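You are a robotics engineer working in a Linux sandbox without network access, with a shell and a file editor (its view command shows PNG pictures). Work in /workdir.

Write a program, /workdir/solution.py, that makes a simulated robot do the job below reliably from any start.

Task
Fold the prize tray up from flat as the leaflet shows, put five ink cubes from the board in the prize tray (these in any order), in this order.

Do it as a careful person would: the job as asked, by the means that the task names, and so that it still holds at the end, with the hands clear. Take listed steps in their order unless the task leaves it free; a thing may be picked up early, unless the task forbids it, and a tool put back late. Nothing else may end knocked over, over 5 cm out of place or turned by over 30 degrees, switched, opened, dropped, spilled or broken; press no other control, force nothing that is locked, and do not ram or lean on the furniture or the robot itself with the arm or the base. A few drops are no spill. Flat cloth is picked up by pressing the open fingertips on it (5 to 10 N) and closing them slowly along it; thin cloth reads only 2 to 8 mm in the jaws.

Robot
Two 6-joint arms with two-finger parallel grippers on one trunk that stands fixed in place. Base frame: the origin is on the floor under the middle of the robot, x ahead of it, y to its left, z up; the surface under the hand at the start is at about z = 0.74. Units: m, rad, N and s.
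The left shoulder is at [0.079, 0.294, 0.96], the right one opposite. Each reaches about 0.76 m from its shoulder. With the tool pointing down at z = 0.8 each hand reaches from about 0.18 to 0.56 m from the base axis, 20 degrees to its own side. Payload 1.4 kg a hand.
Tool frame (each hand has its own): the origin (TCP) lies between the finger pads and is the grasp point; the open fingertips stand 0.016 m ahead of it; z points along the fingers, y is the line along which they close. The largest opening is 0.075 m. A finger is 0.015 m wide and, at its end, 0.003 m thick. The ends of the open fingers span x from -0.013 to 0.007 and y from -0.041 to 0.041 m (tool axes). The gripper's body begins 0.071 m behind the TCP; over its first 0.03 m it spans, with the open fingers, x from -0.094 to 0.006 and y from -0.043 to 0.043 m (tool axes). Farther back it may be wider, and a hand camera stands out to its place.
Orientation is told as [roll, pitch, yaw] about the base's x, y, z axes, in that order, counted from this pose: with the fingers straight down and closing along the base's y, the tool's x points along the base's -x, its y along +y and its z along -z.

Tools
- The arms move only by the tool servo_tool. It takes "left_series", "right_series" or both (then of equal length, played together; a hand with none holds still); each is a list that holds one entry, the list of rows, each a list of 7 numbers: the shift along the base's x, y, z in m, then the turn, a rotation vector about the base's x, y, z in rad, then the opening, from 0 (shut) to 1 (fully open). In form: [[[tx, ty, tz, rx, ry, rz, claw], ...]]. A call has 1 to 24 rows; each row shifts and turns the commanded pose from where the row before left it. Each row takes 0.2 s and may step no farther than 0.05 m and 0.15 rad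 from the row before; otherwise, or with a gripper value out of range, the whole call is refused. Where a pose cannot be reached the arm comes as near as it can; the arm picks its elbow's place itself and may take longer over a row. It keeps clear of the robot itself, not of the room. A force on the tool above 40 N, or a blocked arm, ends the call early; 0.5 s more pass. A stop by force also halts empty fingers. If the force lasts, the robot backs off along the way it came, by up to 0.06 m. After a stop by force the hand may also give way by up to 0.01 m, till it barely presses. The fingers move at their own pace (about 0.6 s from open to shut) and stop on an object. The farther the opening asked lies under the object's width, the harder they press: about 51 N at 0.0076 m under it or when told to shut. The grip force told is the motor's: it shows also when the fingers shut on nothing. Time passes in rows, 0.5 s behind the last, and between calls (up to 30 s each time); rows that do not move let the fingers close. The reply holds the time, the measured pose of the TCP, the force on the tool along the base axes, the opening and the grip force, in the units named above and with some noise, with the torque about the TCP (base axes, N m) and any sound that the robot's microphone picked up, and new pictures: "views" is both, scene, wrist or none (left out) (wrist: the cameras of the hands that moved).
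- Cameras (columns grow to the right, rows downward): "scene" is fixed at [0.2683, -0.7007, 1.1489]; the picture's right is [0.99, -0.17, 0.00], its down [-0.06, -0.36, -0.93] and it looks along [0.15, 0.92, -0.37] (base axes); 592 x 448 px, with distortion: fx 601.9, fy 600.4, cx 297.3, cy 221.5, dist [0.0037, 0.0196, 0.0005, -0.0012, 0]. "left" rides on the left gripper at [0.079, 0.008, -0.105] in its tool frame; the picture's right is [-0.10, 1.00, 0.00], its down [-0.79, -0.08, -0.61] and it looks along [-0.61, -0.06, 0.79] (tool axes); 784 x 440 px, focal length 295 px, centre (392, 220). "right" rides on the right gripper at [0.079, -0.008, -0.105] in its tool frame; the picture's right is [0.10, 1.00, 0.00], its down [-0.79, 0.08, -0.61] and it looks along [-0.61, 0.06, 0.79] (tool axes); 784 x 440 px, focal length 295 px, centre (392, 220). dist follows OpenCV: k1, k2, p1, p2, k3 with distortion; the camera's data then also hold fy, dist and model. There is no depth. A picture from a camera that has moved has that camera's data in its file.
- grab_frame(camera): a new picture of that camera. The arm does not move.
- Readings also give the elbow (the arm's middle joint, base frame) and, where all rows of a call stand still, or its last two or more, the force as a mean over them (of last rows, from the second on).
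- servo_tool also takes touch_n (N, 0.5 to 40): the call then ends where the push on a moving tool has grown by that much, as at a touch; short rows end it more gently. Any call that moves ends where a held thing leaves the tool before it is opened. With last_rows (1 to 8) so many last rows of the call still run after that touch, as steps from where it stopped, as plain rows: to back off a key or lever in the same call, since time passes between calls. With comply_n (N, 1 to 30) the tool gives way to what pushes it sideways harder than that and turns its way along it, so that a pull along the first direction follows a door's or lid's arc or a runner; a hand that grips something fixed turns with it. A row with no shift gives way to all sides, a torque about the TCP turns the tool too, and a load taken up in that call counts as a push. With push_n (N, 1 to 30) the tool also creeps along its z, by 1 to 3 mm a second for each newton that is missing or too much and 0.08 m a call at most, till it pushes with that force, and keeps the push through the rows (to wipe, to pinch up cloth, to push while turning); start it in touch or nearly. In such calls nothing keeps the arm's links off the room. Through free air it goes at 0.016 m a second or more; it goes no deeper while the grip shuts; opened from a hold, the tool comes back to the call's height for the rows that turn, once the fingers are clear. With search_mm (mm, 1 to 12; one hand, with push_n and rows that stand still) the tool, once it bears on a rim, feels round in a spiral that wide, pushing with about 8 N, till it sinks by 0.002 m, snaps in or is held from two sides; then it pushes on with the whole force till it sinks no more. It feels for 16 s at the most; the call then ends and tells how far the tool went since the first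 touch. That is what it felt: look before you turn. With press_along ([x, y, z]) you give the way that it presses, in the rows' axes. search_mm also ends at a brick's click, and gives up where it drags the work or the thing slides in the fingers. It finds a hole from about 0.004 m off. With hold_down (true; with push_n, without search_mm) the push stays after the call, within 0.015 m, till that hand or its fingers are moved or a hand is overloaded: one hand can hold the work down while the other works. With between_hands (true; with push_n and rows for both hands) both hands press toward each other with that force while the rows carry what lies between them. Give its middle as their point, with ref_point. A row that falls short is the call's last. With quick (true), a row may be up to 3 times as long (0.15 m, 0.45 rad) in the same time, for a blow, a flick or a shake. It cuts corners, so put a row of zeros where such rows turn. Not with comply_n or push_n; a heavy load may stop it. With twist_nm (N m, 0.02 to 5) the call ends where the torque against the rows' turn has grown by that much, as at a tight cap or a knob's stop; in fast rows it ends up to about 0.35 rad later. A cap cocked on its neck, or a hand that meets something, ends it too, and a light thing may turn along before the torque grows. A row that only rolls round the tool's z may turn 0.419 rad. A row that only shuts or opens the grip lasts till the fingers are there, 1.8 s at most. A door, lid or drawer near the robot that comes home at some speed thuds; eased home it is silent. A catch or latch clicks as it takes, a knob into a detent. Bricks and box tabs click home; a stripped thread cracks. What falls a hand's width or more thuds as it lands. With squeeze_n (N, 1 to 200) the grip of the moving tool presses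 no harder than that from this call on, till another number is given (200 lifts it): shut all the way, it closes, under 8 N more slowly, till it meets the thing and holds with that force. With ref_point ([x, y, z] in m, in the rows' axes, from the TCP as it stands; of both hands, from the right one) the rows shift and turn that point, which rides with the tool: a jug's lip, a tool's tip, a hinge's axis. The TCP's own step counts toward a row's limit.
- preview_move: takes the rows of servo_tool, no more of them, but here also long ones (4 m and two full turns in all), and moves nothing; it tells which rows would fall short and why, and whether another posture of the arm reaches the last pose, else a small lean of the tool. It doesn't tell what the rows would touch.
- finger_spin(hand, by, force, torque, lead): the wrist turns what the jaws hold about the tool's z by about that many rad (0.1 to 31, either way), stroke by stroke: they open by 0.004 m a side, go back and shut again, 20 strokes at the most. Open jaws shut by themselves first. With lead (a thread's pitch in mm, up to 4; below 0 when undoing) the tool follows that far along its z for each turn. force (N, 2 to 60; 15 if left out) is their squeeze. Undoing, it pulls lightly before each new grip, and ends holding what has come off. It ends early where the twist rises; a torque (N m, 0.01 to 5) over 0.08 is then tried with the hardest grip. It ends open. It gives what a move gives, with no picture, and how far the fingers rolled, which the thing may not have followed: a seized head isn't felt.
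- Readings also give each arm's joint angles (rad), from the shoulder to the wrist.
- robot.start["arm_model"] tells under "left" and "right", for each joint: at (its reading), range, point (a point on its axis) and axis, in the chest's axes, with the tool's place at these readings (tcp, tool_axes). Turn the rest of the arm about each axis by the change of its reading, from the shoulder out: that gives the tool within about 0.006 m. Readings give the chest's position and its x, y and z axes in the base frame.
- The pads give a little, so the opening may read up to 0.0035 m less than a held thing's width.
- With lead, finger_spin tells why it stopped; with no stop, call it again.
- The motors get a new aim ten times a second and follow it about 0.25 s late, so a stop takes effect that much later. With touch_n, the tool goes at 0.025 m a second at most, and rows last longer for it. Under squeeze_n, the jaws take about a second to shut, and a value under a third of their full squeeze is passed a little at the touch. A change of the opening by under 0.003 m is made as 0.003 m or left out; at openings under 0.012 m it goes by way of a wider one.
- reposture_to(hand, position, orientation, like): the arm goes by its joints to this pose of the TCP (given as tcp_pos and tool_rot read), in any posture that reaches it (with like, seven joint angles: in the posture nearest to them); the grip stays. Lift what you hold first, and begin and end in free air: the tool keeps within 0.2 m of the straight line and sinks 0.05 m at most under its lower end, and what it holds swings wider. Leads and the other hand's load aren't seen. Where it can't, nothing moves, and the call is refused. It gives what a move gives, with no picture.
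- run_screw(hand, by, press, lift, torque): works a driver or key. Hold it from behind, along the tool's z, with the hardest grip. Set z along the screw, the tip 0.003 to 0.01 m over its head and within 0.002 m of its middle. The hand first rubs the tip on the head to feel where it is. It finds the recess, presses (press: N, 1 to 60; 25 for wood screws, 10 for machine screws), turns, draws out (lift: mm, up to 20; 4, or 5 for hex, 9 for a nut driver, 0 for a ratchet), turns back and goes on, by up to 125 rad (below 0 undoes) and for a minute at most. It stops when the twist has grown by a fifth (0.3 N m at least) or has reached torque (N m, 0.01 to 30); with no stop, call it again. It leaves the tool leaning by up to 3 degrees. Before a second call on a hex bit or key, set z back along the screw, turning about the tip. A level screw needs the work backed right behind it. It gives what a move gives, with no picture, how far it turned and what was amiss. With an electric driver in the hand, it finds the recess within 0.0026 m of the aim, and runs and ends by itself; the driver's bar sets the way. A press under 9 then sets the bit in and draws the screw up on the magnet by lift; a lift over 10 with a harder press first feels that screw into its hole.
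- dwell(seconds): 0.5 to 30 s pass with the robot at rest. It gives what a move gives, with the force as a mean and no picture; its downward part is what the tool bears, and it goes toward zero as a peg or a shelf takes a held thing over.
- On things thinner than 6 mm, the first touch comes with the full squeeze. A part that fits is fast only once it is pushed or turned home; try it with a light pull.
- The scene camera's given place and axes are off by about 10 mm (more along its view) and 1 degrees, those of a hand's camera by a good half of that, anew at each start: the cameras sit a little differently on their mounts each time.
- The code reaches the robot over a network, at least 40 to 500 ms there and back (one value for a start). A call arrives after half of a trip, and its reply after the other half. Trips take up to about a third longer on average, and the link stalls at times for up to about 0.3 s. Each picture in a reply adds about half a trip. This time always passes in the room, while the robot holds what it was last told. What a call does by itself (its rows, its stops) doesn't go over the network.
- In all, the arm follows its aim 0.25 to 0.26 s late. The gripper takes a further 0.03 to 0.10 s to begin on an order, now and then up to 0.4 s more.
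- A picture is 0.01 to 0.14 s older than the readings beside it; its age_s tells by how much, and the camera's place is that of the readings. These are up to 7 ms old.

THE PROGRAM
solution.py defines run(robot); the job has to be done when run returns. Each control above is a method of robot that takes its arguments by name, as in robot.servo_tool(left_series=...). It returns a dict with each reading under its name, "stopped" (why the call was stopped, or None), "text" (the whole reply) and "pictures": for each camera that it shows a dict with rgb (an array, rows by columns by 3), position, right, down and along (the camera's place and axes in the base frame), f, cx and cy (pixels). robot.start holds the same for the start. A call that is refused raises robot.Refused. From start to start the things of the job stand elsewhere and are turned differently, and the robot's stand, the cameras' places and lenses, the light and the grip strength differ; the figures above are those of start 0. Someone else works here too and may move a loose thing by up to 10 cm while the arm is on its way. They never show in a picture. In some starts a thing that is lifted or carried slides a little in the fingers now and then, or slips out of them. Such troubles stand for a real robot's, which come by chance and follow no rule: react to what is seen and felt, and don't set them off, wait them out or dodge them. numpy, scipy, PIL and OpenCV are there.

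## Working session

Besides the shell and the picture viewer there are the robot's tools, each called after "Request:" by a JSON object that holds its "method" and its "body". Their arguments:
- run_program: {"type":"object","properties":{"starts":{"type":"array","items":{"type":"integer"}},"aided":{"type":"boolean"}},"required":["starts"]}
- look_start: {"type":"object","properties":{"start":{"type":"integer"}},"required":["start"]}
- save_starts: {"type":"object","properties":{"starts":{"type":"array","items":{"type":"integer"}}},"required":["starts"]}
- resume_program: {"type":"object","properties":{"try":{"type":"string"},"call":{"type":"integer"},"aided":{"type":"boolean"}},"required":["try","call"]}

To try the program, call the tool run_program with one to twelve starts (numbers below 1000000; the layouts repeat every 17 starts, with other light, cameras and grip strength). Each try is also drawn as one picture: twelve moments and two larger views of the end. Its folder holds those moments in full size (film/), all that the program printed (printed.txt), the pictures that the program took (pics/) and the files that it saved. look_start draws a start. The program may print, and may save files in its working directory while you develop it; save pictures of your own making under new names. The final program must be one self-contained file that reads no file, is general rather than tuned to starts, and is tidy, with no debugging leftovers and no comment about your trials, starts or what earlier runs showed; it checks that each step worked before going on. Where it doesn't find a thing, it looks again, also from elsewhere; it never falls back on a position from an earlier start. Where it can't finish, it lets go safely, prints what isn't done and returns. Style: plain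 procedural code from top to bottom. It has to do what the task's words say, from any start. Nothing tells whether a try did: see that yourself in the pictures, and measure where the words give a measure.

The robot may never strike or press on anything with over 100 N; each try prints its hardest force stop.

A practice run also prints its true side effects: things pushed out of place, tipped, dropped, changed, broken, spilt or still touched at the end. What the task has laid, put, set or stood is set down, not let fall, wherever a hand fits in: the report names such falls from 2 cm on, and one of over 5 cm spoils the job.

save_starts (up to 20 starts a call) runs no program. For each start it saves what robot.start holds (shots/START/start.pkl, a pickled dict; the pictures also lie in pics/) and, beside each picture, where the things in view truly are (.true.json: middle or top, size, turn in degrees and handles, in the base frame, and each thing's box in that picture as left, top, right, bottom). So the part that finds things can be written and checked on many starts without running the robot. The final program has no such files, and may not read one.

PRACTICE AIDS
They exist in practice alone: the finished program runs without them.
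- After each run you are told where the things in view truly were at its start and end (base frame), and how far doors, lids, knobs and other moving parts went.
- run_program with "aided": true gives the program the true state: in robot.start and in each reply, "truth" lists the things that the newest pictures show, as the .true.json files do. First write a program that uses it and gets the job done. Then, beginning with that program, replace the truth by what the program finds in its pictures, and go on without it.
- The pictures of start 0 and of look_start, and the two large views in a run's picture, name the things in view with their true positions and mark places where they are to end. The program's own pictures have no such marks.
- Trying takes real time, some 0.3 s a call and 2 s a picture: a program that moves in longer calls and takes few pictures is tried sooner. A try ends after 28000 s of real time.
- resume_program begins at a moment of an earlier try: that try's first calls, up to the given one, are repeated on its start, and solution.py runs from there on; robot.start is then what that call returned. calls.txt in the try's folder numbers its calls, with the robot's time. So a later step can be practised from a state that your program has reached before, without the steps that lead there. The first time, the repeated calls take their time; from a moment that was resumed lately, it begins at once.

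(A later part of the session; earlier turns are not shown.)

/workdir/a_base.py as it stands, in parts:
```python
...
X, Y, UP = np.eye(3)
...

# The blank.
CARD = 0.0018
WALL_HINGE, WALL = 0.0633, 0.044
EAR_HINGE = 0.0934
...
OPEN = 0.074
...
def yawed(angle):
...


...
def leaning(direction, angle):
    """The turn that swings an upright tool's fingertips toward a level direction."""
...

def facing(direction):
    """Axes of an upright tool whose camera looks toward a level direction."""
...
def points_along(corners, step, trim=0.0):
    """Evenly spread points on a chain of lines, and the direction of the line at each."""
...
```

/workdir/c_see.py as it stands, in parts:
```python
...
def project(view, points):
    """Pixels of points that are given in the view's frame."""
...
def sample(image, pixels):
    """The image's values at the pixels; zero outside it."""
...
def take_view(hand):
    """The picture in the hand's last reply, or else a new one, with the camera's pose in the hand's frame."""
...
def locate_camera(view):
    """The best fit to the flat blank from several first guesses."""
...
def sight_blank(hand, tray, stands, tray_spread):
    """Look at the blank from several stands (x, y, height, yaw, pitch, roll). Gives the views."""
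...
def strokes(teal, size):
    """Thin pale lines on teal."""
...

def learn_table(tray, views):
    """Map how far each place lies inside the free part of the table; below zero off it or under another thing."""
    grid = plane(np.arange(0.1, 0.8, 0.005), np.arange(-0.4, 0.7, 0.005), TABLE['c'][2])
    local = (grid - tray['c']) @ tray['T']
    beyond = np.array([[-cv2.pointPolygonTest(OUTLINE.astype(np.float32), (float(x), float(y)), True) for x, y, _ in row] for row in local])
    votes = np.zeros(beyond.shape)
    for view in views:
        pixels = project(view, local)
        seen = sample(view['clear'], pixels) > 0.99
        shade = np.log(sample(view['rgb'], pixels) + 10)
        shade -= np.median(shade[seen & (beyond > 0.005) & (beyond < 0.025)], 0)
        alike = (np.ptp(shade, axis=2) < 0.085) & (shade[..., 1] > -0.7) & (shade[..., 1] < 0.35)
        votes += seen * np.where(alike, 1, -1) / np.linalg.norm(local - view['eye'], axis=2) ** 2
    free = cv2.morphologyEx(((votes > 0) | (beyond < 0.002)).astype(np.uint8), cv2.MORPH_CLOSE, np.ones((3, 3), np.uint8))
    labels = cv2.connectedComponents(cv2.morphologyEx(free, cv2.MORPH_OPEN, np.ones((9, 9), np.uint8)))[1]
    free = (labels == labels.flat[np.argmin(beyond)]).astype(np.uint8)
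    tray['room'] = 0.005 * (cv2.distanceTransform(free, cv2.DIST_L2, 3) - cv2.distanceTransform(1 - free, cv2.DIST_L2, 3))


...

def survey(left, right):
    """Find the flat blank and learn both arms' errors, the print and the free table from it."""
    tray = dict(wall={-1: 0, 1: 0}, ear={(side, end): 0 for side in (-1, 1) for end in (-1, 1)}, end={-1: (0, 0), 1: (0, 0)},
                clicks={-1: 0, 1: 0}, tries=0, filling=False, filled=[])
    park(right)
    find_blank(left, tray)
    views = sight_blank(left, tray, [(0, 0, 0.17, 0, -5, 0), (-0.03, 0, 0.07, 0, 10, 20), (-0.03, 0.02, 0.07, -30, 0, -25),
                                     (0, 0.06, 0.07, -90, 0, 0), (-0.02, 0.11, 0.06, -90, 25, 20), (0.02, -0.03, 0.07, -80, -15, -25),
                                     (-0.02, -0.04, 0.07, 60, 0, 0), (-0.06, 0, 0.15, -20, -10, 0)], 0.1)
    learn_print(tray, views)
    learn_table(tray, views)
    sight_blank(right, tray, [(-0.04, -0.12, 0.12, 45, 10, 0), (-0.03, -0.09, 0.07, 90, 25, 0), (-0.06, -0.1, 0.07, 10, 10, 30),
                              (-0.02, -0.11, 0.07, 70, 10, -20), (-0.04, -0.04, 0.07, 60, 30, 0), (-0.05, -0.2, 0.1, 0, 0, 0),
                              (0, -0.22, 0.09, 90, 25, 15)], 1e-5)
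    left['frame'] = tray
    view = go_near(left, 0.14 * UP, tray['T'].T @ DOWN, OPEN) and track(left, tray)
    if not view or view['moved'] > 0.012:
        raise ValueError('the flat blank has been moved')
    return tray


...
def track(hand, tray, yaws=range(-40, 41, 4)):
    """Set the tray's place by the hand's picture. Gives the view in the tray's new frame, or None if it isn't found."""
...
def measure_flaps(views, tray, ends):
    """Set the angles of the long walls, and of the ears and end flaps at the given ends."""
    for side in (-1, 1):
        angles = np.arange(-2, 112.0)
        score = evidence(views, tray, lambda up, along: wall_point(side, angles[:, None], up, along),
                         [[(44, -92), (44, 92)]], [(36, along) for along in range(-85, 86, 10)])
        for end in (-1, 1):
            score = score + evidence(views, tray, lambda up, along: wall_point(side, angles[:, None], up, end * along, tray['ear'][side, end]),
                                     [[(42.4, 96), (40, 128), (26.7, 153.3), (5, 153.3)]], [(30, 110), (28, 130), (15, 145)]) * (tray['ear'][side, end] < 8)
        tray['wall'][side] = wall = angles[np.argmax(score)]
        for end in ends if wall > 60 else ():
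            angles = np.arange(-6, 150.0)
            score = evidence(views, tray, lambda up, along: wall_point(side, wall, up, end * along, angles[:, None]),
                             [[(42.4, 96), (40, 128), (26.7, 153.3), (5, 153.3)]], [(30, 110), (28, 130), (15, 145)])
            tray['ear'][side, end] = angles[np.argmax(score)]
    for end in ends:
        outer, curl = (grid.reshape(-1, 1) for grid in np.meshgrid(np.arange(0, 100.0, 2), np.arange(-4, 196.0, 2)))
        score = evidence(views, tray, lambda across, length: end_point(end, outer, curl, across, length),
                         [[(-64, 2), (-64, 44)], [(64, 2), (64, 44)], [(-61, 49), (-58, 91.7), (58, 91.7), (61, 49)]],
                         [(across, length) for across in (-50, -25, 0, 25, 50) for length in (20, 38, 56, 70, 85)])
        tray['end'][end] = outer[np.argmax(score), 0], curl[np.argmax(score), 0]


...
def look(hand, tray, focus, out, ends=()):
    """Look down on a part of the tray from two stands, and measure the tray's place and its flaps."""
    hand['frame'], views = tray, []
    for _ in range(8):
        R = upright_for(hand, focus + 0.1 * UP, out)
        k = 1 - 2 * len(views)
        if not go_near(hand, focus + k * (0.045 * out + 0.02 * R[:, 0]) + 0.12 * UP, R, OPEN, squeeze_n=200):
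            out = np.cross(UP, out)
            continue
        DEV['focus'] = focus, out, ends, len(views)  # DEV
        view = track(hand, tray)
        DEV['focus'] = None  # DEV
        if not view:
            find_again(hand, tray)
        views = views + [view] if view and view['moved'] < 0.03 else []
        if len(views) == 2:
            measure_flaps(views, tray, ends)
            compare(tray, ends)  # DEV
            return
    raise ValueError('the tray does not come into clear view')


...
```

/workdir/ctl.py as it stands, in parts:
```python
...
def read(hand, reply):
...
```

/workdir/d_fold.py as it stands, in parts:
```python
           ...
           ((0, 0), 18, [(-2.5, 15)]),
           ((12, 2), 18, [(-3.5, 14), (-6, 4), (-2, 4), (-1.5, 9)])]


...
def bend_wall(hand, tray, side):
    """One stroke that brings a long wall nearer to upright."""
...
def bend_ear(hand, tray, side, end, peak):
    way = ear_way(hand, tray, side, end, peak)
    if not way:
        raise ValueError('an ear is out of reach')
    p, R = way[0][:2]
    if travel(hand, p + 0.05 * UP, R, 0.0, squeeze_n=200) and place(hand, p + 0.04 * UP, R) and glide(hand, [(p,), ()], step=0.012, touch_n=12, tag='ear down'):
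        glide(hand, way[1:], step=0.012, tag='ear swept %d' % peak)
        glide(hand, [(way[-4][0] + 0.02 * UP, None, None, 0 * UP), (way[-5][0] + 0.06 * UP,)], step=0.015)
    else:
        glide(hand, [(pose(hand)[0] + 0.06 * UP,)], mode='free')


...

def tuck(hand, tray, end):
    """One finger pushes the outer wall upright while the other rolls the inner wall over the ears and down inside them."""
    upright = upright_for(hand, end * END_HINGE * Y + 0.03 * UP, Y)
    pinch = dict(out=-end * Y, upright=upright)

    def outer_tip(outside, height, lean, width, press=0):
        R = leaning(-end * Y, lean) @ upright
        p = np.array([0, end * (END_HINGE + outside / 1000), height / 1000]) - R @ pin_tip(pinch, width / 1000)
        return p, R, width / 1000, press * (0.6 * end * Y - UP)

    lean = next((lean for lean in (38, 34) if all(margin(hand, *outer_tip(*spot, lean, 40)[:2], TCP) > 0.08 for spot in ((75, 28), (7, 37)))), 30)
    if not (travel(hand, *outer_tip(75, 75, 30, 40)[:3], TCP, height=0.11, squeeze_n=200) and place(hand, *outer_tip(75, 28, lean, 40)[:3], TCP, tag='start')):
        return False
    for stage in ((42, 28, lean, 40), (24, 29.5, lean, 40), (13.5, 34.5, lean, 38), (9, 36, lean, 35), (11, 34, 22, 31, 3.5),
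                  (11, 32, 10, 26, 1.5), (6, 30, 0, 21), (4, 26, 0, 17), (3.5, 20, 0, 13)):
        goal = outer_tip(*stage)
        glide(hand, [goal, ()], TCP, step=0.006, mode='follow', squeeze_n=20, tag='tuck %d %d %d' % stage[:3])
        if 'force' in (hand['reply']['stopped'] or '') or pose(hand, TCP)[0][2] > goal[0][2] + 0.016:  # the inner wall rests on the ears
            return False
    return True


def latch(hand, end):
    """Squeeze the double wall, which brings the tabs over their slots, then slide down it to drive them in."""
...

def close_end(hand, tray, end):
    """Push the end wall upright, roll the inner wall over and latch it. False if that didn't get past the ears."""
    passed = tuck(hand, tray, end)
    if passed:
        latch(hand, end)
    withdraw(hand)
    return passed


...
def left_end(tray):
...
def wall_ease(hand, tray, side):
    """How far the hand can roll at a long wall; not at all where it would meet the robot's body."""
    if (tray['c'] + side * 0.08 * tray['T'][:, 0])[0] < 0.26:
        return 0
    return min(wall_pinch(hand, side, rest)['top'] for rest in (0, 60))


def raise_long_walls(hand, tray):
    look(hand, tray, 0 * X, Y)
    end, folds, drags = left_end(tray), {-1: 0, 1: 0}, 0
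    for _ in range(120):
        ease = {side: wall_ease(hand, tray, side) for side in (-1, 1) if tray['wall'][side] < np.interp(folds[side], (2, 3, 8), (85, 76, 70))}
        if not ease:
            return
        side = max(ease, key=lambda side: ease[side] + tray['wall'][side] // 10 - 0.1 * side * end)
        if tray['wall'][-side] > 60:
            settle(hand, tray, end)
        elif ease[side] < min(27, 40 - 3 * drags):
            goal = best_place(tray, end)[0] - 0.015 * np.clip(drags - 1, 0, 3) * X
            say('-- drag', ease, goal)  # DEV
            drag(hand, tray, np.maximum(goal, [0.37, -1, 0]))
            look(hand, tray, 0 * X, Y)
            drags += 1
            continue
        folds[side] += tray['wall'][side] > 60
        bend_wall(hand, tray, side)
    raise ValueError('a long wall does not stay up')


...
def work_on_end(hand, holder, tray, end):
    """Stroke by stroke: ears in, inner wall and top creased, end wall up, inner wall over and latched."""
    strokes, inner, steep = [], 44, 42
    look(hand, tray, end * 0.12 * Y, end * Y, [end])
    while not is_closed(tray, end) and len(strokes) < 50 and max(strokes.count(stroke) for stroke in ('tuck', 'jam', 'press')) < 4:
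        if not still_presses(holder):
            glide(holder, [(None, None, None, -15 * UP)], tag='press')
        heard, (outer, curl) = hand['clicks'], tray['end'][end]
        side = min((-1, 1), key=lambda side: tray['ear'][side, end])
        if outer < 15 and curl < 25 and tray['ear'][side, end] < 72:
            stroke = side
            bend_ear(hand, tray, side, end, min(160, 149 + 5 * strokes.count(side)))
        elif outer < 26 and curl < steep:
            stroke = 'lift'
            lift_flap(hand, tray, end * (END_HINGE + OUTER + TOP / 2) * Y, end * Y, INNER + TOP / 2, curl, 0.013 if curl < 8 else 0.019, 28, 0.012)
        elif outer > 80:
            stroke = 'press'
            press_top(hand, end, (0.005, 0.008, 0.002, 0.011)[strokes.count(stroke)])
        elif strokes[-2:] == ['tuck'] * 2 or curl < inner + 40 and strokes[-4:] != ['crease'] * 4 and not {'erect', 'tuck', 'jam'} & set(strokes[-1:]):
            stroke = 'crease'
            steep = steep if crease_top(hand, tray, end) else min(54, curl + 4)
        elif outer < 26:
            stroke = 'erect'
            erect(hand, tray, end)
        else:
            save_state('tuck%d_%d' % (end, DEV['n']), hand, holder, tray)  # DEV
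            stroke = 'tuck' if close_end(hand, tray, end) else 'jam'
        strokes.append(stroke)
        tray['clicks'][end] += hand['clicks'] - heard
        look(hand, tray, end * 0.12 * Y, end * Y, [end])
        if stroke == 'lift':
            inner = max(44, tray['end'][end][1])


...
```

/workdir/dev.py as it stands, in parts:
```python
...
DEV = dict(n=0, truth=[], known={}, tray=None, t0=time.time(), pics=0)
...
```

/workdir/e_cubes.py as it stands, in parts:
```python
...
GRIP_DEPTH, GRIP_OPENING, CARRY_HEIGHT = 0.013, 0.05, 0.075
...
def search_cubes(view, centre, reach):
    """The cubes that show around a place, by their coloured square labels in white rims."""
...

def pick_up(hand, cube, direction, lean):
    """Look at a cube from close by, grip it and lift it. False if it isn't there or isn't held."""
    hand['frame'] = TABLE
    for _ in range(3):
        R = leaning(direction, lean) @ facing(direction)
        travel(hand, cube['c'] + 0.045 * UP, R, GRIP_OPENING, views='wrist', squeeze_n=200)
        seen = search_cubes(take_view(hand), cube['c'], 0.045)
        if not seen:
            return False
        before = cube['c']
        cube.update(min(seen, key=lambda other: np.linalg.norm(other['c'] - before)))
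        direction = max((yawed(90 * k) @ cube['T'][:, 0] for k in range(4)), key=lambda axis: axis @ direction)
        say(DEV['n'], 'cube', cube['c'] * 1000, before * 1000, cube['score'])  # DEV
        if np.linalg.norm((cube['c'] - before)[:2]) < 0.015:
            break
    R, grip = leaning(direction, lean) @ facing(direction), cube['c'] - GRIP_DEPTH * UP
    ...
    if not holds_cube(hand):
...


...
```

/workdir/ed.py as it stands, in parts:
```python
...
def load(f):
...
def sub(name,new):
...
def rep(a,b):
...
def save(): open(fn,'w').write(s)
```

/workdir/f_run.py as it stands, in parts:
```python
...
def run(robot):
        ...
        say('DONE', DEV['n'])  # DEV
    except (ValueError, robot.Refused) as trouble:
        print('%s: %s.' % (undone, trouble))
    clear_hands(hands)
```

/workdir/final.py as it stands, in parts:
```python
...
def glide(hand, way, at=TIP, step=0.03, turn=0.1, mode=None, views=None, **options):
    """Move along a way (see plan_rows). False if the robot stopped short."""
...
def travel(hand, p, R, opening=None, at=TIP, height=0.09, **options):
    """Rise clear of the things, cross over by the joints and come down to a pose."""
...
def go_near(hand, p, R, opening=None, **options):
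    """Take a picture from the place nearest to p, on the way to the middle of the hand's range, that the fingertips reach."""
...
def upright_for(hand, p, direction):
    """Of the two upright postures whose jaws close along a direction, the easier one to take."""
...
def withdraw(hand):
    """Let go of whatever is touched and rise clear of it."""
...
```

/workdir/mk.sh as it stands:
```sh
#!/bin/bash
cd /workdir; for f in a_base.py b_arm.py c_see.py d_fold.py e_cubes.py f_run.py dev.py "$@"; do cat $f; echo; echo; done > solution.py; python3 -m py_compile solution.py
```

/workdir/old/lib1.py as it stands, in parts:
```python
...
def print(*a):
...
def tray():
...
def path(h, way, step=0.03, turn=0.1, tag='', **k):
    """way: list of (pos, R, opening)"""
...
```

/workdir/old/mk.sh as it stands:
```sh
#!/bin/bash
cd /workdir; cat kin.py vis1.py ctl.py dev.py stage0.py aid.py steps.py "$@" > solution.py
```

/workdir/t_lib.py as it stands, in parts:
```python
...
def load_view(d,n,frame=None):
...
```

```bash
cd /workdir; awk '$1 ~ /^[0-9]+$/ {n=$1} n>=590' runs/073_start56/out.txt | grep -E "inside|plan|cubes|lifted|STOP|reseat|lost|carried" | cut -c1-175 | head -50; awk '$1 ~ /^[0-9]+$/ {n=$1} n>=50 && n<=100' runs/073_start61/out.txt | cut -c1-150 | grep -v "File\|\^\^"; sed -n 54,64p runs/073_start61/calls.txt
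```

```text
590 cubes [[385.0, -201.0, 30.0, 48.0], [388.0, -124.0, 31.0, 40.0], [467.0, -166.0, 29.0, 27.0]]
591 cubes [[385.0, -201.0, 30.0, 48.0], [388.0, -124.0, 31.0, 40.0], [467.0, -166.0, 29.0, 27.0], [305.0, -199.0, 31.0, 59.0], [309.0, -121.0, 31.0, 46.0]]
plan left 0.28 12 [ 0.309 -0.121  0.031] 0.461 [ 0.024 -0.048  0.022] -0.172
599 lifted l at 310,-120,73 e -0,0,-2 F -2,2,-3 w31.8 H1  | 399,147,89 320,-120,85 316,-198,30 395,-202,30 477,-167,30 399,-124,30
plan left 0.222 22 [ 0.388 -0.124  0.031] -6.354 [-0.024 -0.048  0.022] -0.266
614 lifted l at 390,-123,72 e 2,2,-3 F -2,3,-3 w31.8 H0  | 399,147,89 374,196,22 400,-124,86 316,-198,30 395,-202,30 477,-167,30
plan right 0.222 22 [ 0.385 -0.201  0.03 ] -0.239 [0.024 0.    0.022] 90.014
630 lifted r at 386,-201,75 e 1,1,0 F -1,0,-2 w31.8   | 399,146,89 374,196,22 421,197,22 397,-201,90 316,-198,30 477,-167,30
plan left 0.189 22 [ 0.305 -0.199  0.031] -97.537 [-0.024  0.     0.022] -0.219
inside p0.46 0.46 [-1.  1.] 0.6 [[-22.0, -50.0, 23.0], [26.0, -50.0, 22.0], [25.0, -2.0, 22.0]]
inside p0.54 0.54 [1. 2.] -0.8 [[-22.0, -50.0, 23.0], [26.0, -50.0, 22.0], [25.0, -2.0, 22.0]]
inside p0.55 0.55 [0. 0.] -0.1 [[-22.0, -50.0, 23.0], [26.0, -50.0, 22.0], [25.0, -2.0, 22.0]]
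inside p0.38 0.38 [-1. -1.] 0.7 [[-22.0, -50.0, 23.0], [26.0, -50.0, 22.0], [25.0, -2.0, 22.0]]
648 cubes [[466.0, -165.0, 30.0, 28.0]]
649 cubes [[466.0, -165.0, 30.0, 28.0]]
650 cubes [[466.0, -165.0, 30.0, 28.0]]
651 cubes [[466.0, -165.0, 30.0, 28.0], [305.0, -199.0, 30.0, 60.0]]
plan left 0.187 22 [ 0.305 -0.199  0.03 ] -97.56 [-0.024  0.     0.022] 0.179
inside p0.46 0.46 [ 0. -1.] 0.3 [[-22.0, -51.0, 23.0], [26.0, -50.0, 23.0], [25.0, -2.0, 23.0]]
inside p0.54 0.54 [1. 2.] -0.9 [[-22.0, -51.0, 23.0], [26.0, -50.0, 23.0], [25.0, -2.0, 23.0]]
inside p0.55 0.55 [0. 0.] -0.1 [[-22.0, -51.0, 23.0], [26.0, -50.0, 23.0], [25.0, -2.0, 23.0]]
inside p0.37 0.37 [-1. -1.] 0.8 [[-22.0, -51.0, 23.0], [26.0, -50.0, 23.0], [25.0, -2.0, 23.0]]
660 cubes [[466.0, -165.0, 29.0, 29.0]]
661 cubes [[466.0, -165.0, 29.0, 29.0]]
662 cubes [[466.0, -165.0, 29.0, 29.0]]
663 cubes [[466.0, -165.0, 29.0, 29.0], [305.0, -199.0, 31.0, 61.0]]
plan left 0.186 22 [ 0.305 -0.199  0.031] -97.477 [-0.024  0.     0.022] 0.215
inside p0.46 0.46 [-0. -1.] 0.1 [[-22.0, -50.0, 23.0], [25.0, -50.0, 22.0], [25.0, -2.0, 23.0]]
inside p0.53 0.53 [1. 2.] -0.8 [[-22.0, -50.0, 23.0], [25.0, -50.0, 22.0], [25.0, -2.0, 23.0]]
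inside p0.55 0.55 [ 1. -0.] -0.1 [[-22.0, -50.0, 23.0], [25.0, -50.0, 22.0], [25.0, -2.0, 23.0]]
inside p0.37 0.37 [-1. -1.] 0.7 [[-22.0, -50.0, 23.0], [25.0, -50.0, 22.0], [25.0, -2.0, 23.0]]
672 cubes [[467.0, -165.0, 29.0, 28.0]]
673 cubes [[467.0, -165.0, 29.0, 28.0]]
674 cubes [[467.0, -165.0, 29.0, 28.0]]
675 cubes [[467.0, -165.0, 29.0, 28.0], [305.0, -199.0, 31.0, 59.0]]
plan left 0.188 22 [ 0.305 -0.199  0.031] -97.637 [-0.024  0.     0.022] 0.22
inside p0.46 0.46 [-0. -0.] 0.1 [[-22.0, -50.0, 23.0], [26.0, -50.0, 22.0], [25.0, -2.0, 23.0]]
inside p0.54 0.54 [1. 1.] -0.8 [[-22.0, -50.0, 23.0], [26.0, -50.0, 22.0], [25.0, -2.0, 23.0]]
inside p0.55 0.55 [1. 0.] -0.2 [[-22.0, -50.0, 23.0], [26.0, -50.0, 22.0], [25.0, -2.0, 23.0]]
inside p0.37 0.37 [-1. -0.] 0.6 [[-22.0, -50.0, 23.0], [26.0, -50.0, 22.0], [25.0, -2.0, 23.0]]
684 cubes [[466.0, -165.0, 30.0, 29.0]]
685 cubes [[466.0, -165.0, 30.0, 29.0]]
686 cubes [[466.0, -165.0, 30.0, 29.0]]
687 cubes [[466.0, -165.0, 30.0, 29.0], [305.0, -199.0, 31.0, 60.0]]
plan left 0.185 22 [ 0.305 -0.199  0.031] -97.468 [-0.024  0.     0.022] 0.022
inside p0.46 0.46 [ 0. -2.] 0.3 [[-22.0, -50.0, 23.0], [25.0, -50.0, 22.0], [25.0, -2.0, 23.0]]
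inside p0.53 0.53 [0. 2.] -0.9 [[-22.0, -50.0, 23.0], [25.0, -50.0, 22.0], [25.0, -2.0, 23.0]]
inside p0.55 0.55 [1. 0.] -0.0 [[-22.0, -50.0, 23.0], [25.0, -50.0, 22.0], [25.0, -2.0, 23.0]]
inside p0.27 0.68 [-6. -2.] 0.0 [[-22.0, -50.0, 23.0], [25.0, -50.0, 22.0], [25.0, -2.0, 23.0]]
696 cubes [[466.0, -165.0, 29.0, 28.0]]
52 LIFT v3 rest 0.0 wall x1 w40.5 g0 rolled 36 l at 65,8,21 e -6,1,-7 F -3,1,19 w27.3 H0  | 495,269,-63 
CRASH Traceback (most recent call last):
    return step(*arguments)
    bend_wall(hand, tray, side)
    look(hand, tray, side * WALL_HINGE * X, side * X)
    raise ValueError('the tray does not come into clear view')
ValueError: the tray does not come into clear view

57 away l at 590,328,116 e 14,1,19 F -5,0,1 w74.4 H0  | 491,268,-62 
61 == 491,268,-62 
67 LIFT v0 rest 0.0 wall x1 w65.7 g12 rolled 36 l at 46,5,27 e -8,0,-7 F -1,0,19 w48.0 H0  | 492,268,-62 
74 == 490,268,-62 
83 LIFT v1 rest -1.0 wall x1 w45.0 g10 rolled 36 l at 62,5,22 e -3,0,-7 F -0,-0,16 w33.9 H1  | 489,267,-62 bw:10 
86 == 481,263,-61 bw:10 
92 LIFT v2 rest 7.0 wall x1 w57.6 g6 rolled 36 l at 60,-2,26 e 0,0,-7 F 2,-0,18 w43.8 H1  | 479,261,-61 bw:53 
95 == 478,260,-61 bw:23 
54 145.8 s servo_tool
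55 147.4 s servo_tool
56 148.6 s servo_tool
57 149.4 s servo_tool
58 153.4 s servo_tool
59 156.7 s servo_tool
60 158.6 s servo_tool
61 160.7 s servo_tool
62 165.4 s servo_tool
63 166.7 s servo_tool
64 167.5 s servo_tool
```

```bash
cd /workdir; awk '$1 ~ /^[0-9]+$/ {n=$1} n>=630 && n<=735' runs/073_start56/out.txt | grep -v "inside\|cubes" | cut -c1-175 | head -40; ls runs/073_start56/k | awk '$1>="0636" && $1<="0660"' | grep jpg | tr '\n' ' '; python3 -c "
import cv2, numpy as np
a=[cv2.imread('runs/073_start56/k/%04d.jpg'%n) for n in (651,654)]
cv2.imwrite('v/a.png', np.hstack([x for x in a if x is not None]))"
```

```text
630 lifted r at 386,-201,75 e 1,1,0 F -1,0,-2 w31.8   | 399,146,89 374,196,22 421,197,22 397,-201,90 316,-198,30 477,-167,30
631 over r at 24,-1,75 e -0,-1,0 F 4,6,-2 w31.8   | 399,146,89 374,196,22 421,197,22 377,149,89 316,-198,30 477,-167,30
tray p0.61 0.61 [ 1. -1.] -0.2
634 low r at 25,-1,15 e 1,-1,-0 F 3,4,2 w31.8   | 399,146,89 374,196,22 421,197,22 374,151,28t1 316,-198,30 477,-167,30
635 low r at 25,1,10 e 1,1,-5 F -4,-6,-1 w31.8   | 399,146,89 374,196,22 421,197,22 374,148,22t1 316,-198,30 477,-167,30
636 down r at 25,1,8 e 1,1,-1 F -3,-4,8 w31.8   | 399,146,89 374,196,22 421,197,22 374,148,22t1 316,-198,30 477,-167,30
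638 opened r at 25,2,9 e -0,0,1 F -4,-6,0 w41.8   | 399,146,89 374,196,22 421,197,22 374,148,22 316,-198,30 477,-167,30
639 risen r at 24,3,70 e -2,1,-5 F 1,2,-2 w41.8   | 399,146,89 374,196,22 421,197,22 374,148,22 316,-198,30 477,-167,30
plan left 0.189 22 [ 0.305 -0.199  0.031] -97.537 [-0.024  0.     0.022] -0.219
plan left 0.187 22 [ 0.305 -0.199  0.03 ] -97.56 [-0.024  0.     0.022] 0.179
plan left 0.186 22 [ 0.305 -0.199  0.031] -97.477 [-0.024  0.     0.022] 0.215
plan left 0.188 22 [ 0.305 -0.199  0.031] -97.637 [-0.024  0.     0.022] 0.22
plan left 0.185 22 [ 0.305 -0.199  0.031] -97.468 [-0.024  0.     0.022] 0.022
plan left 0.184 22 [ 0.305 -0.199  0.031] -97.589 [-0.024  0.     0.022] -0.588
plan left 0.186 22 [ 0.305 -0.199  0.031] -97.543 [-0.024  0.     0.022] 0.082
714 cube [ 306.104 -196.541   32.956] [ 305.072 -199.321   30.757] 0.076
717 at cube l at 307,-198,24 e 1,-2,4 F 1,-2,2 w50.4 H2  | 399,146,89 374,196,22 421,197,22 374,148,22 316,-198,30 477,-167,30
718 at cube l at 308,-197,24 e 2,-0,4 F -8,12,0 w50.4 H0  | 399,146,89 374,196,22 421,197,22 374,148,22 316,-198,30 477,-167,30
719 gripped l at 308,-198,25 e 2,-1,5 F -2,3,1 w31.7 H1  | 399,146,89 374,196,22 421,197,22 374,148,22 316,-198,30 477,-167,30
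720 lifted l at 307,-195,66 e -1,2,-9 F -4,6,-1 w31.7 H0  | 399,146,89 374,196,22 421,197,22 374,148,22 315,-196,71t1 477,-167,30
721 over l at -23,1,83 e 1,1,8 F -3,3,-0 w31.7 H1  | 399,146,89 374,196,22 421,197,22 374,148,22 422,143,89t1 477,-167,30
tray p0.52 0.52 [-1. -2.] 0.5
724 low l at -25,0,16 e -1,0,1 F 1,1,5 w31.7 H1  | 399,146,89 374,196,22 421,197,22 374,148,22 424,147,22t1 477,-167,30
725 down l at -25,0,14 e -1,0,6 F -0,1,12 w31.7 H1  | 399,146,89 374,196,22 421,197,22 374,148,22 424,147,22 477,-167,30
727 opened l at -25,0,16 e 0,0,2 F 0,1,-1 w41.6 H-0  | 399,146,89 374,196,22 421,197,22 374,148,22 423,147,22 477,-167,30
728 risen l at -26,1,75 e -2,1,-0 F 0,-1,-1 w41.6 H1  | 399,146,89 374,196,22 421,197,22 374,148,22 423,147,22 477,-167,30
plan right 0.222 22 [ 0.467 -0.166  0.029] 2.124 [-0.024  0.048  0.022] 90.63
730 cube [ 465.977 -165.927   30.385] [ 466.512 -165.557   28.981] 0.355
732 at cube r at 466,-166,17 e -0,-0,-0 F 0,0,2 w50.4   | 399,146,89 374,196,22 421,197,22 374,148,22 423,147,22 477,-167,30
733 gripped r at 465,-167,14 e -1,-1,-3 F -1,-1,1 w31.8   | 399,146,89 374,196,22 421,197,22 374,148,22 423,147,22 478,-168,30
734 lifted r at 466,-167,76 e 1,-0,1 F -2,0,-3 w31.8   | 399,146,89 374,196,22 421,197,22 374,148,22 423,147,22 478,-167,91
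735 over r at -26,46,77 e -2,-2,2 F 6,5,-1 w31.8   | 399,146,89 374,196,22 421,197,22 374,148,22 423,147,22 427,103,91
tray p0.50 0.50 [ 2. -1.] -0.2
0642.jpg 0643.jpg 0644.jpg 0645.jpg 0646.jpg 0648.jpg 0649.jpg 0650.jpg 0651.jpg 0654.jpg 0655.jpg 0656.jpg 0657.jpg 0658.jpg 
```

```bash
cd /workdir; python3 -c "
import cv2, numpy as np
a=[cv2.imread('runs/073_start56/k/%04d.jpg'%n) for n in (654,714)]
cv2.imwrite('v/a.png', np.hstack([x for x in a if x is not None]))"; sed -n 651,656p runs/073_start56/calls.txt
```

```text
651 1523.6 s servo_tool
652 1530.3 s servo_tool
653 1536.0 s servo_tool
654 1537.0 s servo_tool
655 1542.3 s servo_tool
656 1545.0 s servo_tool
```

View /workdir/v/a.png

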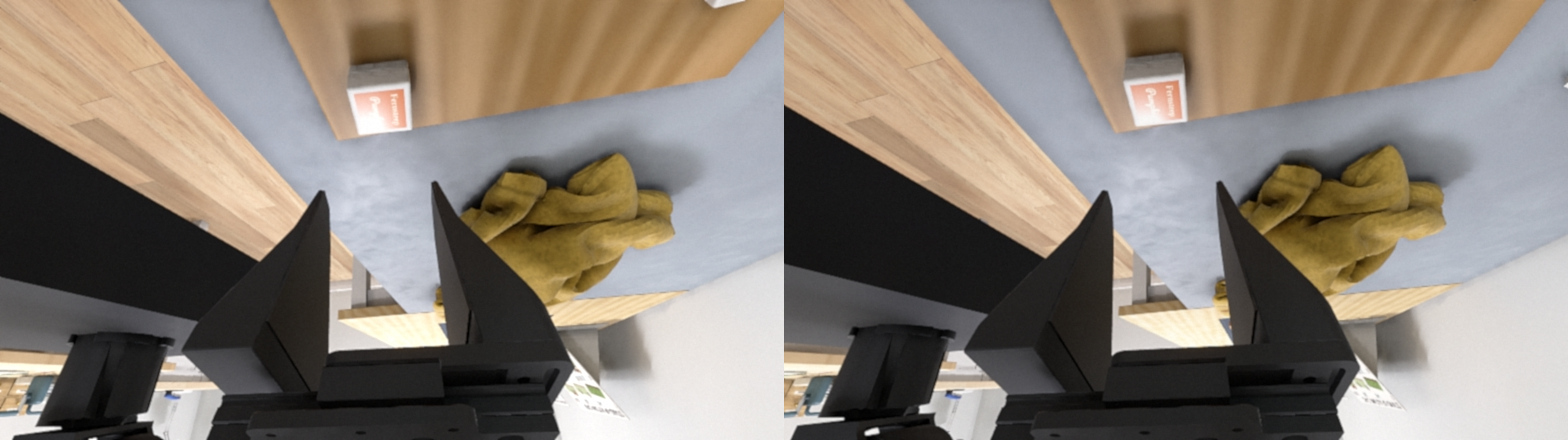

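```bash
cd /workdir; cat ed.py
cat > p1.py <<'E'
exec(open('ed.py').read())
load('c_see.py')
rep("""            angles = np.arange(-6, 150.0)
""","""            angles = np.arange(-18, 112.0 if (side, end) in tray['swept'] else 30.0)
""")
rep("clicks={-1: 0, 1: 0}, tries=0, filling=False, filled=[])","swept=set(), clicks={-1: 0, 1: 0}, tries=0, filling=False, filled=[])")
rep("""    learn_table(tray, views)
    sight_blank(right""","""    learn_table(tray, views)
    tray['covered'] = {side: tray['c'] for side in (-1, 1) if is_covered(views, side)}
    sight_blank(right""")
rep("""def survey(left, right):""",'''def is_covered(views, side):
    """Whether the wooden board lies on a long wall or its ears."""
    edge = points_along(np.array([[69, 149], [87, 149], [99, 127], [102, 0]]) / 1000, 0.004)[0]
    points = np.c_[np.vstack([edge * [side, -1], edge * [side, 1]]), np.full(2 * len(edge), CARD)]
    votes = 0
    for view in views:
        pixels = project(view, points)
        votes = votes + sample(view['clear'], pixels) * np.where(sample(view['teal'], pixels) < -0.1, 1, -1)
    DEV['cov'] = np.sum(votes > 0)  # DEV
    return np.sum(votes > 0) > 2


def survey(left, right):''')
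rep("""    hand['frame'], views = tray, []
    for _ in range(8):
        R = upright_for(hand, focus + 0.1 * UP, out)
        k = 1 - 2 * len(views)
        if not go_near(hand, focus + k * (0.045 * out + 0.02 * R[:, 0]) + 0.12 * UP, R, OPEN, squeeze_n=200):
            out = np.cross(UP, out)
            continue
""","""    hand['frame'], views = tray, []
    if hand['reply']['time'] > PATIENCE:
        raise TimeoutError('the folding makes no headway')
    for _ in range(8):
        R, k = upright_for(hand, focus + 0.1 * UP, out), 1 - 2 * len(views)
        if not any(go_near(hand, focus + k * yawed(yaw) @ (0.045 * out + 0.02 * R[:, 0]) + 0.12 * UP, yawed(yaw) @ R, OPEN, squeeze_n=200)
                   for yaw in (0, 90, -90, 180)):
            continue
""")
save()
load('a_base.py')
rep("""
# The blank.
""","""PATIENCE = 4000  # seconds, after which the folding is given up

# The blank.
""")
save()
load('f_run.py')
rep("""    except (ValueError, robot.Refused) as trouble:
        print('%s: %s.'""","""    except (ValueError, TimeoutError, robot.Refused) as trouble:
        print('%s: %s.'""")
save()
load('d_fold.py')
rep("""           ((12, 2), 18, [(-3.5, 14), (-6, 4), (-2, 4), (-1.5, 9)])]
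""","""           ((3, 0), 18, [(-3.2, 14)]),
           ((12, 4), 20, [(-2, 14), (-5, 4), (-0.5, 4), (-0.5, 11)]),
           ((0, 0), 19, [(-2, 15)]),
           ((-3, 0), 18, [(-2.5, 16)]),
           ((12, 2), 18, [(-3.5, 14), (-6, 4), (-2, 4), (-1.5, 9)]),
           ((0, 0), 18, [(-3, 15)])]
""")
rep("""        glide(hand, way[1:], step=0.012, tag='ear swept %d' % peak)
""","""        glide(hand, way[1:], step=0.012, tag='ear swept %d' % peak)
        tray['swept'].add((side, end))
""")
rep('''    """How far the hand can roll at a long wall; not at all where it would meet the robot's body."""
    if (tray['c'] + side * 0.08 * tray['T'][:, 0])[0] < 0.26:
        return 0
''','''    """How far the hand can roll at a long wall; not at all close to the robot's body or while the wall lies under the board."""
    covered = side in tray['covered'] and np.linalg.norm(tray['c'] - tray['covered'][side]) < 0.03
    if covered or (tray['c'] + side * 0.08 * tray['T'][:, 0])[0] < 0.26:
        return 0
''')
rep("""    end, folds, drags = left_end(tray), {-1: 0, 1: 0}, 0
    for _ in range(120):
""","""    end, folds, misses, drags = left_end(tray), {-1: 0, 1: 0}, {-1: 0, 1: 0}, 0
    for _ in range(70):
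""")
rep("ease[side] + tray['wall'][side] // 10 - 0.1 * side * end)","ease[side] + tray['wall'][side] // 10 - 12 * (misses[side] // 8) - 0.1 * side * end)")
rep("""            drags += 1
            continue
        folds[side] += tray['wall'][side] > 60
        bend_wall(hand, tray, side)
""","""            misses, drags = {-1: 0, 1: 0}, drags + 1
            continue
        folds[side] += tray['wall'][side] > 60
        bend_wall(hand, tray, side)
        misses[side] = (misses[side] + 1) * (tray['wall'][side] < 15)
""")
rep("""        elif strokes[-2:] == ['tuck'] * 2 or curl < inner + 40 and strokes[-4:] != ['crease'] * 4 and not {'erect', 'tuck', 'jam'} & set(strokes[-1:]):
""","""        elif failed == 2 or curl < inner + 40 and strokes[-4:] != ['crease'] * 4 and not {'erect', 'tuck', 'jam'} & set(strokes[-1:]):
""")
rep("""        side = min((-1, 1), key=lambda side: tray['ear'][side, end])
""","""        side = min((-1, 1), key=lambda side: tray['ear'][side, end])
        failed = sum(stroke in ('tuck', 'jam') for stroke in strokes[-2:])
""")
rep("max(strokes.count(stroke) for stroke in ('tuck', 'jam', 'press')) < 4:","strokes.count('tuck') < 6 and strokes.count('press') < 4:")
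rep("""        failed = sum(stroke in ('tuck', 'jam') for stroke in strokes[-2:])
""","")
rep("""        elif failed == 2 or curl < inner + 40 and strokes[-4:] != ['crease'] * 4 and not {'erect', 'tuck', 'jam'} & set(strokes[-1:]):
""","""        elif strokes[-2:] == ['tuck'] * 2 or curl < inner + 40 and strokes[-4:] != ['crease'] * 4 and not {'erect', 'tuck'} & set(strokes[-1:]):
""")
rep("""            stroke = 'tuck' if close_end(hand, tray, end) else 'jam'
""","""            stroke = 'tuck'
            close_end(hand, end)
""")
sub('close_end','''def close_end(hand, end):
    """Push the end wall upright, roll the inner wall over and, if that got past the ears, latch it."""
    if tuck(hand, end):
        latch(hand, end)
    withdraw(hand)
''')
rep("def tuck(hand, tray, end):","def tuck(hand, end):")
save()
load('e_cubes.py')
rep("""    for _ in range(3):
        R = leaning(direction, lean) @ facing(direction)
        travel(hand, cube['c'] + 0.045 * UP, R, GRIP_OPENING, views='wrist', squeeze_n=200)
        seen = search_cubes(take_view(hand), cube['c'], 0.045)
        if not seen:
            return False
""","""    for _ in range(3):
        R = leaning(direction, lean) @ facing(direction)
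        seen = look_closely(hand, cube['c'], R)
        if not seen:
            return False
""")
rep("def pick_up(",'''def look_closely(hand, top, R):
    """Bring the open hand above a cube. Gives the cubes seen there; as a label may glare, from the sides too if need be."""
    travel(hand, top + 0.045 * UP, R, GRIP_OPENING, views='wrist', squeeze_n=200)
    seen = search_cubes(take_view(hand), top, 0.045)
    for aside in (0.06, -0.06):
        if not seen and go_near(hand, top + 0.06 * UP + aside * R[:, 1], R):
            seen = search_cubes(take_view(hand), top, 0.045)
            travel(hand, top + 0.045 * UP, R)
    return seen


def pick_up(''')
save()
E
python3 p1.py; grep -n "jam" d_fold.py; ./mk.sh; python3 fin.py; python3 chk.py final.py; ./mk.sh
```

```text
import re
def load(f):
    global s,fn; fn=f; s=open(f).read()
def sub(name,new):
    global s
    m=re.search(r'^def %s\(.*?(?=^\n\n(def |# |[A-Z_]+ =)|\Z)'%name,s,re.S|re.M)
    assert m,name
    s=s[:m.start()]+new.lstrip('\n')+s[m.end():]
    s=re.sub(r'\n{4,}','\n\n\n',s)
def rep(a,b):
    global s
    assert s.count(a)==1,(s.count(a),a)
    s=s.replace(a,b)
def save(): open(fn,'w').write(s)
1528 lines; longest 156
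unused gravity_torques centres
unused gravity_torques weights
unused genexpr .0
unused travel opening
unused genexpr .0
unused genexpr .0
unused find_mount trim
unused take_view finger
unused genexpr .0
unused genexpr .0
unused misfit x
unused genexpr .0
unused genexpr .0
unused genexpr s
unused genexpr .0
unused genexpr .0
unused genexpr .0
unused genexpr .0
unused genexpr .0
unused genexpr .0
unused genexpr .0
unused leave roll
unused lift_flap push
unused ear_way wall
unused genexpr .0
unused genexpr .0
unused genexpr .0
unused genexpr .0
unused genexpr .0
unused genexpr .0
unused genexpr .0
unused find_cubes tray
unused genexpr .0
unused genexpr .0
unused genexpr .0
unused genexpr .0
unused genexpr .0
unused genexpr .0
unused genexpr .0
unused genexpr .0
unused genexpr .0
undefined set()
unused top {'run'}
```

```bash
cd /workdir; cat > t_cov.py <<'E'
exec(open('t_lib.py').read())
def say(*a): pass
for d in sorted(sum([glob.glob('runs/%s*'%a) for a in sys.argv[1:]],[])):
    views=[]
    for n in range(1,13):
        if not os.path.exists(f'{d}/k/{n:04d}.pkl'): continue
        k=pickle.load(open(f'{d}/k/{n:04d}.pkl','rb'))
        if 'wall' not in k['frame'] or k['hand']['width']>0.02 or k['hand']['name']!='left': continue
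        v,k=load_view(d,n); f=locate_camera(v)
        if f['fitting']>=70: views.append(f)
    if not views: continue
    o=[]
    for side in (-1,1):
        is_covered(views,side); o.append(('far' if side*k['frame']['T'][0,0]>0 else 'near',int(DEV['cov'])))
    print(d[5:],'layout',int(d.split('start')[1])%17,len(views),o,flush=True)
E
nproc; (python3 t_cov.py 073 > c1.txt &  python3 t_cov.py 070 071 062 > c2.txt; wait); cat c1.txt c2.txt
```

```text
2
073_start51 layout 0 7 [('near', 0), ('far', 0)]
073_start53 layout 2 7 [('near', 0), ('far', 0)]
073_start55 layout 4 7 [('near', 0), ('far', 0)]
073_start56 layout 5 8 [('near', 0), ('far', 0)]
073_start59 layout 8 7 [('near', 0), ('far', 0)]
073_start60 layout 9 8 [('near', 0), ('far', 12)]
073_start61 layout 10 7 [('near', 0), ('far', 0)]
073_start63 layout 12 8 [('near', 0), ('far', 0)]
073_start65 layout 14 7 [('near', 0), ('far', 0)]
073_start66 layout 15 7 [('near', 0), ('far', 0)]
073_start67 layout 16 8 [('near', 0), ('far', 0)]
073_start75 layout 7 7 [('near', 0), ('far', 0)]
062_start34 layout 0 7 [('near', 0), ('far', 0)]
062_start35 layout 1 7 [('near', 0), ('far', 0)]
062_start38 layout 4 7 [('near', 0), ('far', 0)]
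062_start40 layout 6 7 [('near', 0), ('far', 0)]
062_start41 layout 7 7 [('near', 0), ('far', 0)]
062_start42 layout 8 7 [('near', 0), ('far', 0)]
062_start44 layout 10 7 [('near', 0), ('far', 0)]
062_start45 layout 11 7 [('near', 0), ('far', 0)]
062_start46 layout 12 8 [('near', 0), ('far', 0)]
062_start50 layout 16 8 [('near', 0), ('far', 0)]
070_start52 layout 1 7 [('near', 0), ('far', 0)]
070_start57 layout 6 7 [('near', 0), ('far', 0)]
070_start58 layout 7 7 [('near', 0), ('far', 0)]
070_start62 layout 11 7 [('near', 0), ('far', 0)]
071_start1 layout 1 7 [('near', 0), ('far', 0)]
071_start4 layout 4 7 [('near', 0), ('far', 0)]
071_start9 layout 9 8 [('near', 0), ('far', 13)]
```

```bash
cd /workdir; cat > t_ear.py <<'E'
exec(open('t_lib.py').read())
def say(*a): pass
for d in sys.argv[1:]:
    cal=pickle.load(open(d+'/cal.pkl','rb'))[2][2]
    prev=None; o=[]
    for f in sorted(glob.glob(d+'/k/*.pkl')):
        k=pickle.load(open(f,'rb')); fo=k.get('focus')
        if not fo or not fo[2]: prev=None; continue
        n=int(f[-8:-4])
        if fo[3]==0: prev=n; continue
        if prev is None: continue
        K=k['known']; tray=dict(cal,**k['frame']); end=fo[2][0]
        ff = 1 if yawed(K['prize tray']['yaw'] - 90)[:, 1] @ tray['T'][:, 1] > 0 else -1
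        a = lambda n: K.get('prize tray ' + n, {}).get('now', 0.0)
        S, N = {-ff: 'back', ff: 'front'}, {-ff: 'left', ff: 'right'}
        if a(N[end]+' outer wall')>15 or a(N[end]+' inner wall')>3 or a(N[end]+' wall top')>3: continue
        views=[]
        for m in (prev,n):
            kk=pickle.load(open(f'{d}/k/{m:04d}.pkl','rb')); t=dict(cal,**kk['frame']); h=kk['hand']; h['frame']=t
            h['reply']=dict(pictures={h['name']:dict(rgb=np.ascontiguousarray(cv2.imread(f'{d}/k/{m:04d}.jpg')[...,::-1]))})
            views.append(track(h,t))
        if None in views: continue
        t['swept']={(s,end) for s in (-1,1)}
        measure_flaps(views,t,[end])
        o.append('%d:'%n+','.join('%d/%d'%(t['ear'][s,end],a('%s %s ear'%(N[end],S[s]))) for s in (-1,1)))
    print(d[5:],' '.join(o),flush=True)
E
(timeout 250 python3 t_ear.py runs/073_start{59,51,53,55,56} > c1.txt & timeout 250 python3 t_ear.py runs/073_start{61,63,65,66,67,75} > c2.txt; wait); cat c1.txt c2.txt
```

```text
073_start59 257:1/-1,-8/-8 265:2/-1,77/75 274:79/77,74/75 287:80/77,77/75 424:0/0,-11/-8 433:74/75,-10/-8
073_start51 304:-1/0,-6/-6 312:-1/0,77/76 321:79/78,74/76 588:-1/0,1/-6 596:75/76,-7/-6 605:74/76,81/81 615:74/76,81/81 628:74/76,81/81
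073_start53 223:0/-1,-3/-2 232:0/-1,77/75 241:79/78,73/75 254:78/78,78/75 382:-1/0,-3/-3 391:-1/0,79/80 399:78/77,79/80 408:78/77,79/80
073_start55 267:1/0,-9/-10 276:1/0,77/75 284:81/80,77/75 297:81/80,77/75 307:81/80,77/75 320:81/80,78/75 471:0/0,2/-10 479:77/75,3/-10 487:73/75,80/81
073_start56 244:-1/0,-5/-5 253:0/0,77/76 262:80/78,77/76 391:0/0,-6/-5 399:0/0,82/80 408:77/76,79/80
073_start61 255:-1/-1,-3/-3 264:-2/-1,73/75 273:78/77,77/75 283:78/77,73/75 295:78/77,76/75 469:0/0,-4/-4 478:1/0,79/78 487:76/74,79/78
073_start63 202:2/-1,-1/0 211:-1/-1,79/76 220:80/78,78/76 233:80/78,79/76 394:-1/0,0/0 402:77/76,-1/0 411:78/76,78/78
073_start65 311:0/0,-13/-14 320:80/79,-13/-14 333:80/79,-13/-14 341:80/79,76/75 351:80/79,76/75 480:0/0,0/-14 488:78/77,0/-14 497:78/77,80/81 510:78/77,80/81
073_start66 445:-2/-1,-2/-1 454:78/78,-3/-1 462:79/78,73/75 732:-1/0,-2/-2 740:-1/0,80/81 748:76/77,81/81 760:76/77,80/81 770:76/77,80/81 783:75/77,80/81
073_start67 226:0/0,-5/-5 234:0/0,75/76 242:79/78,74/76 371:-1/0,-7/-5 380:-1/0,79/77 389:75/76,79/77 399:75/76,76/77
073_start75 275:-1/-1,-1/0 284:0/-1,75/76 293:79/77,78/76 306:79/77,74/76 500:-1/0,-1/0 509:79/77,2/0 518:79/77,79/77 530:79/77,77/77
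```

```bash
cd /workdir; ./mk.sh; cp solution.py sol_074.py
```

```text
(no output)
```

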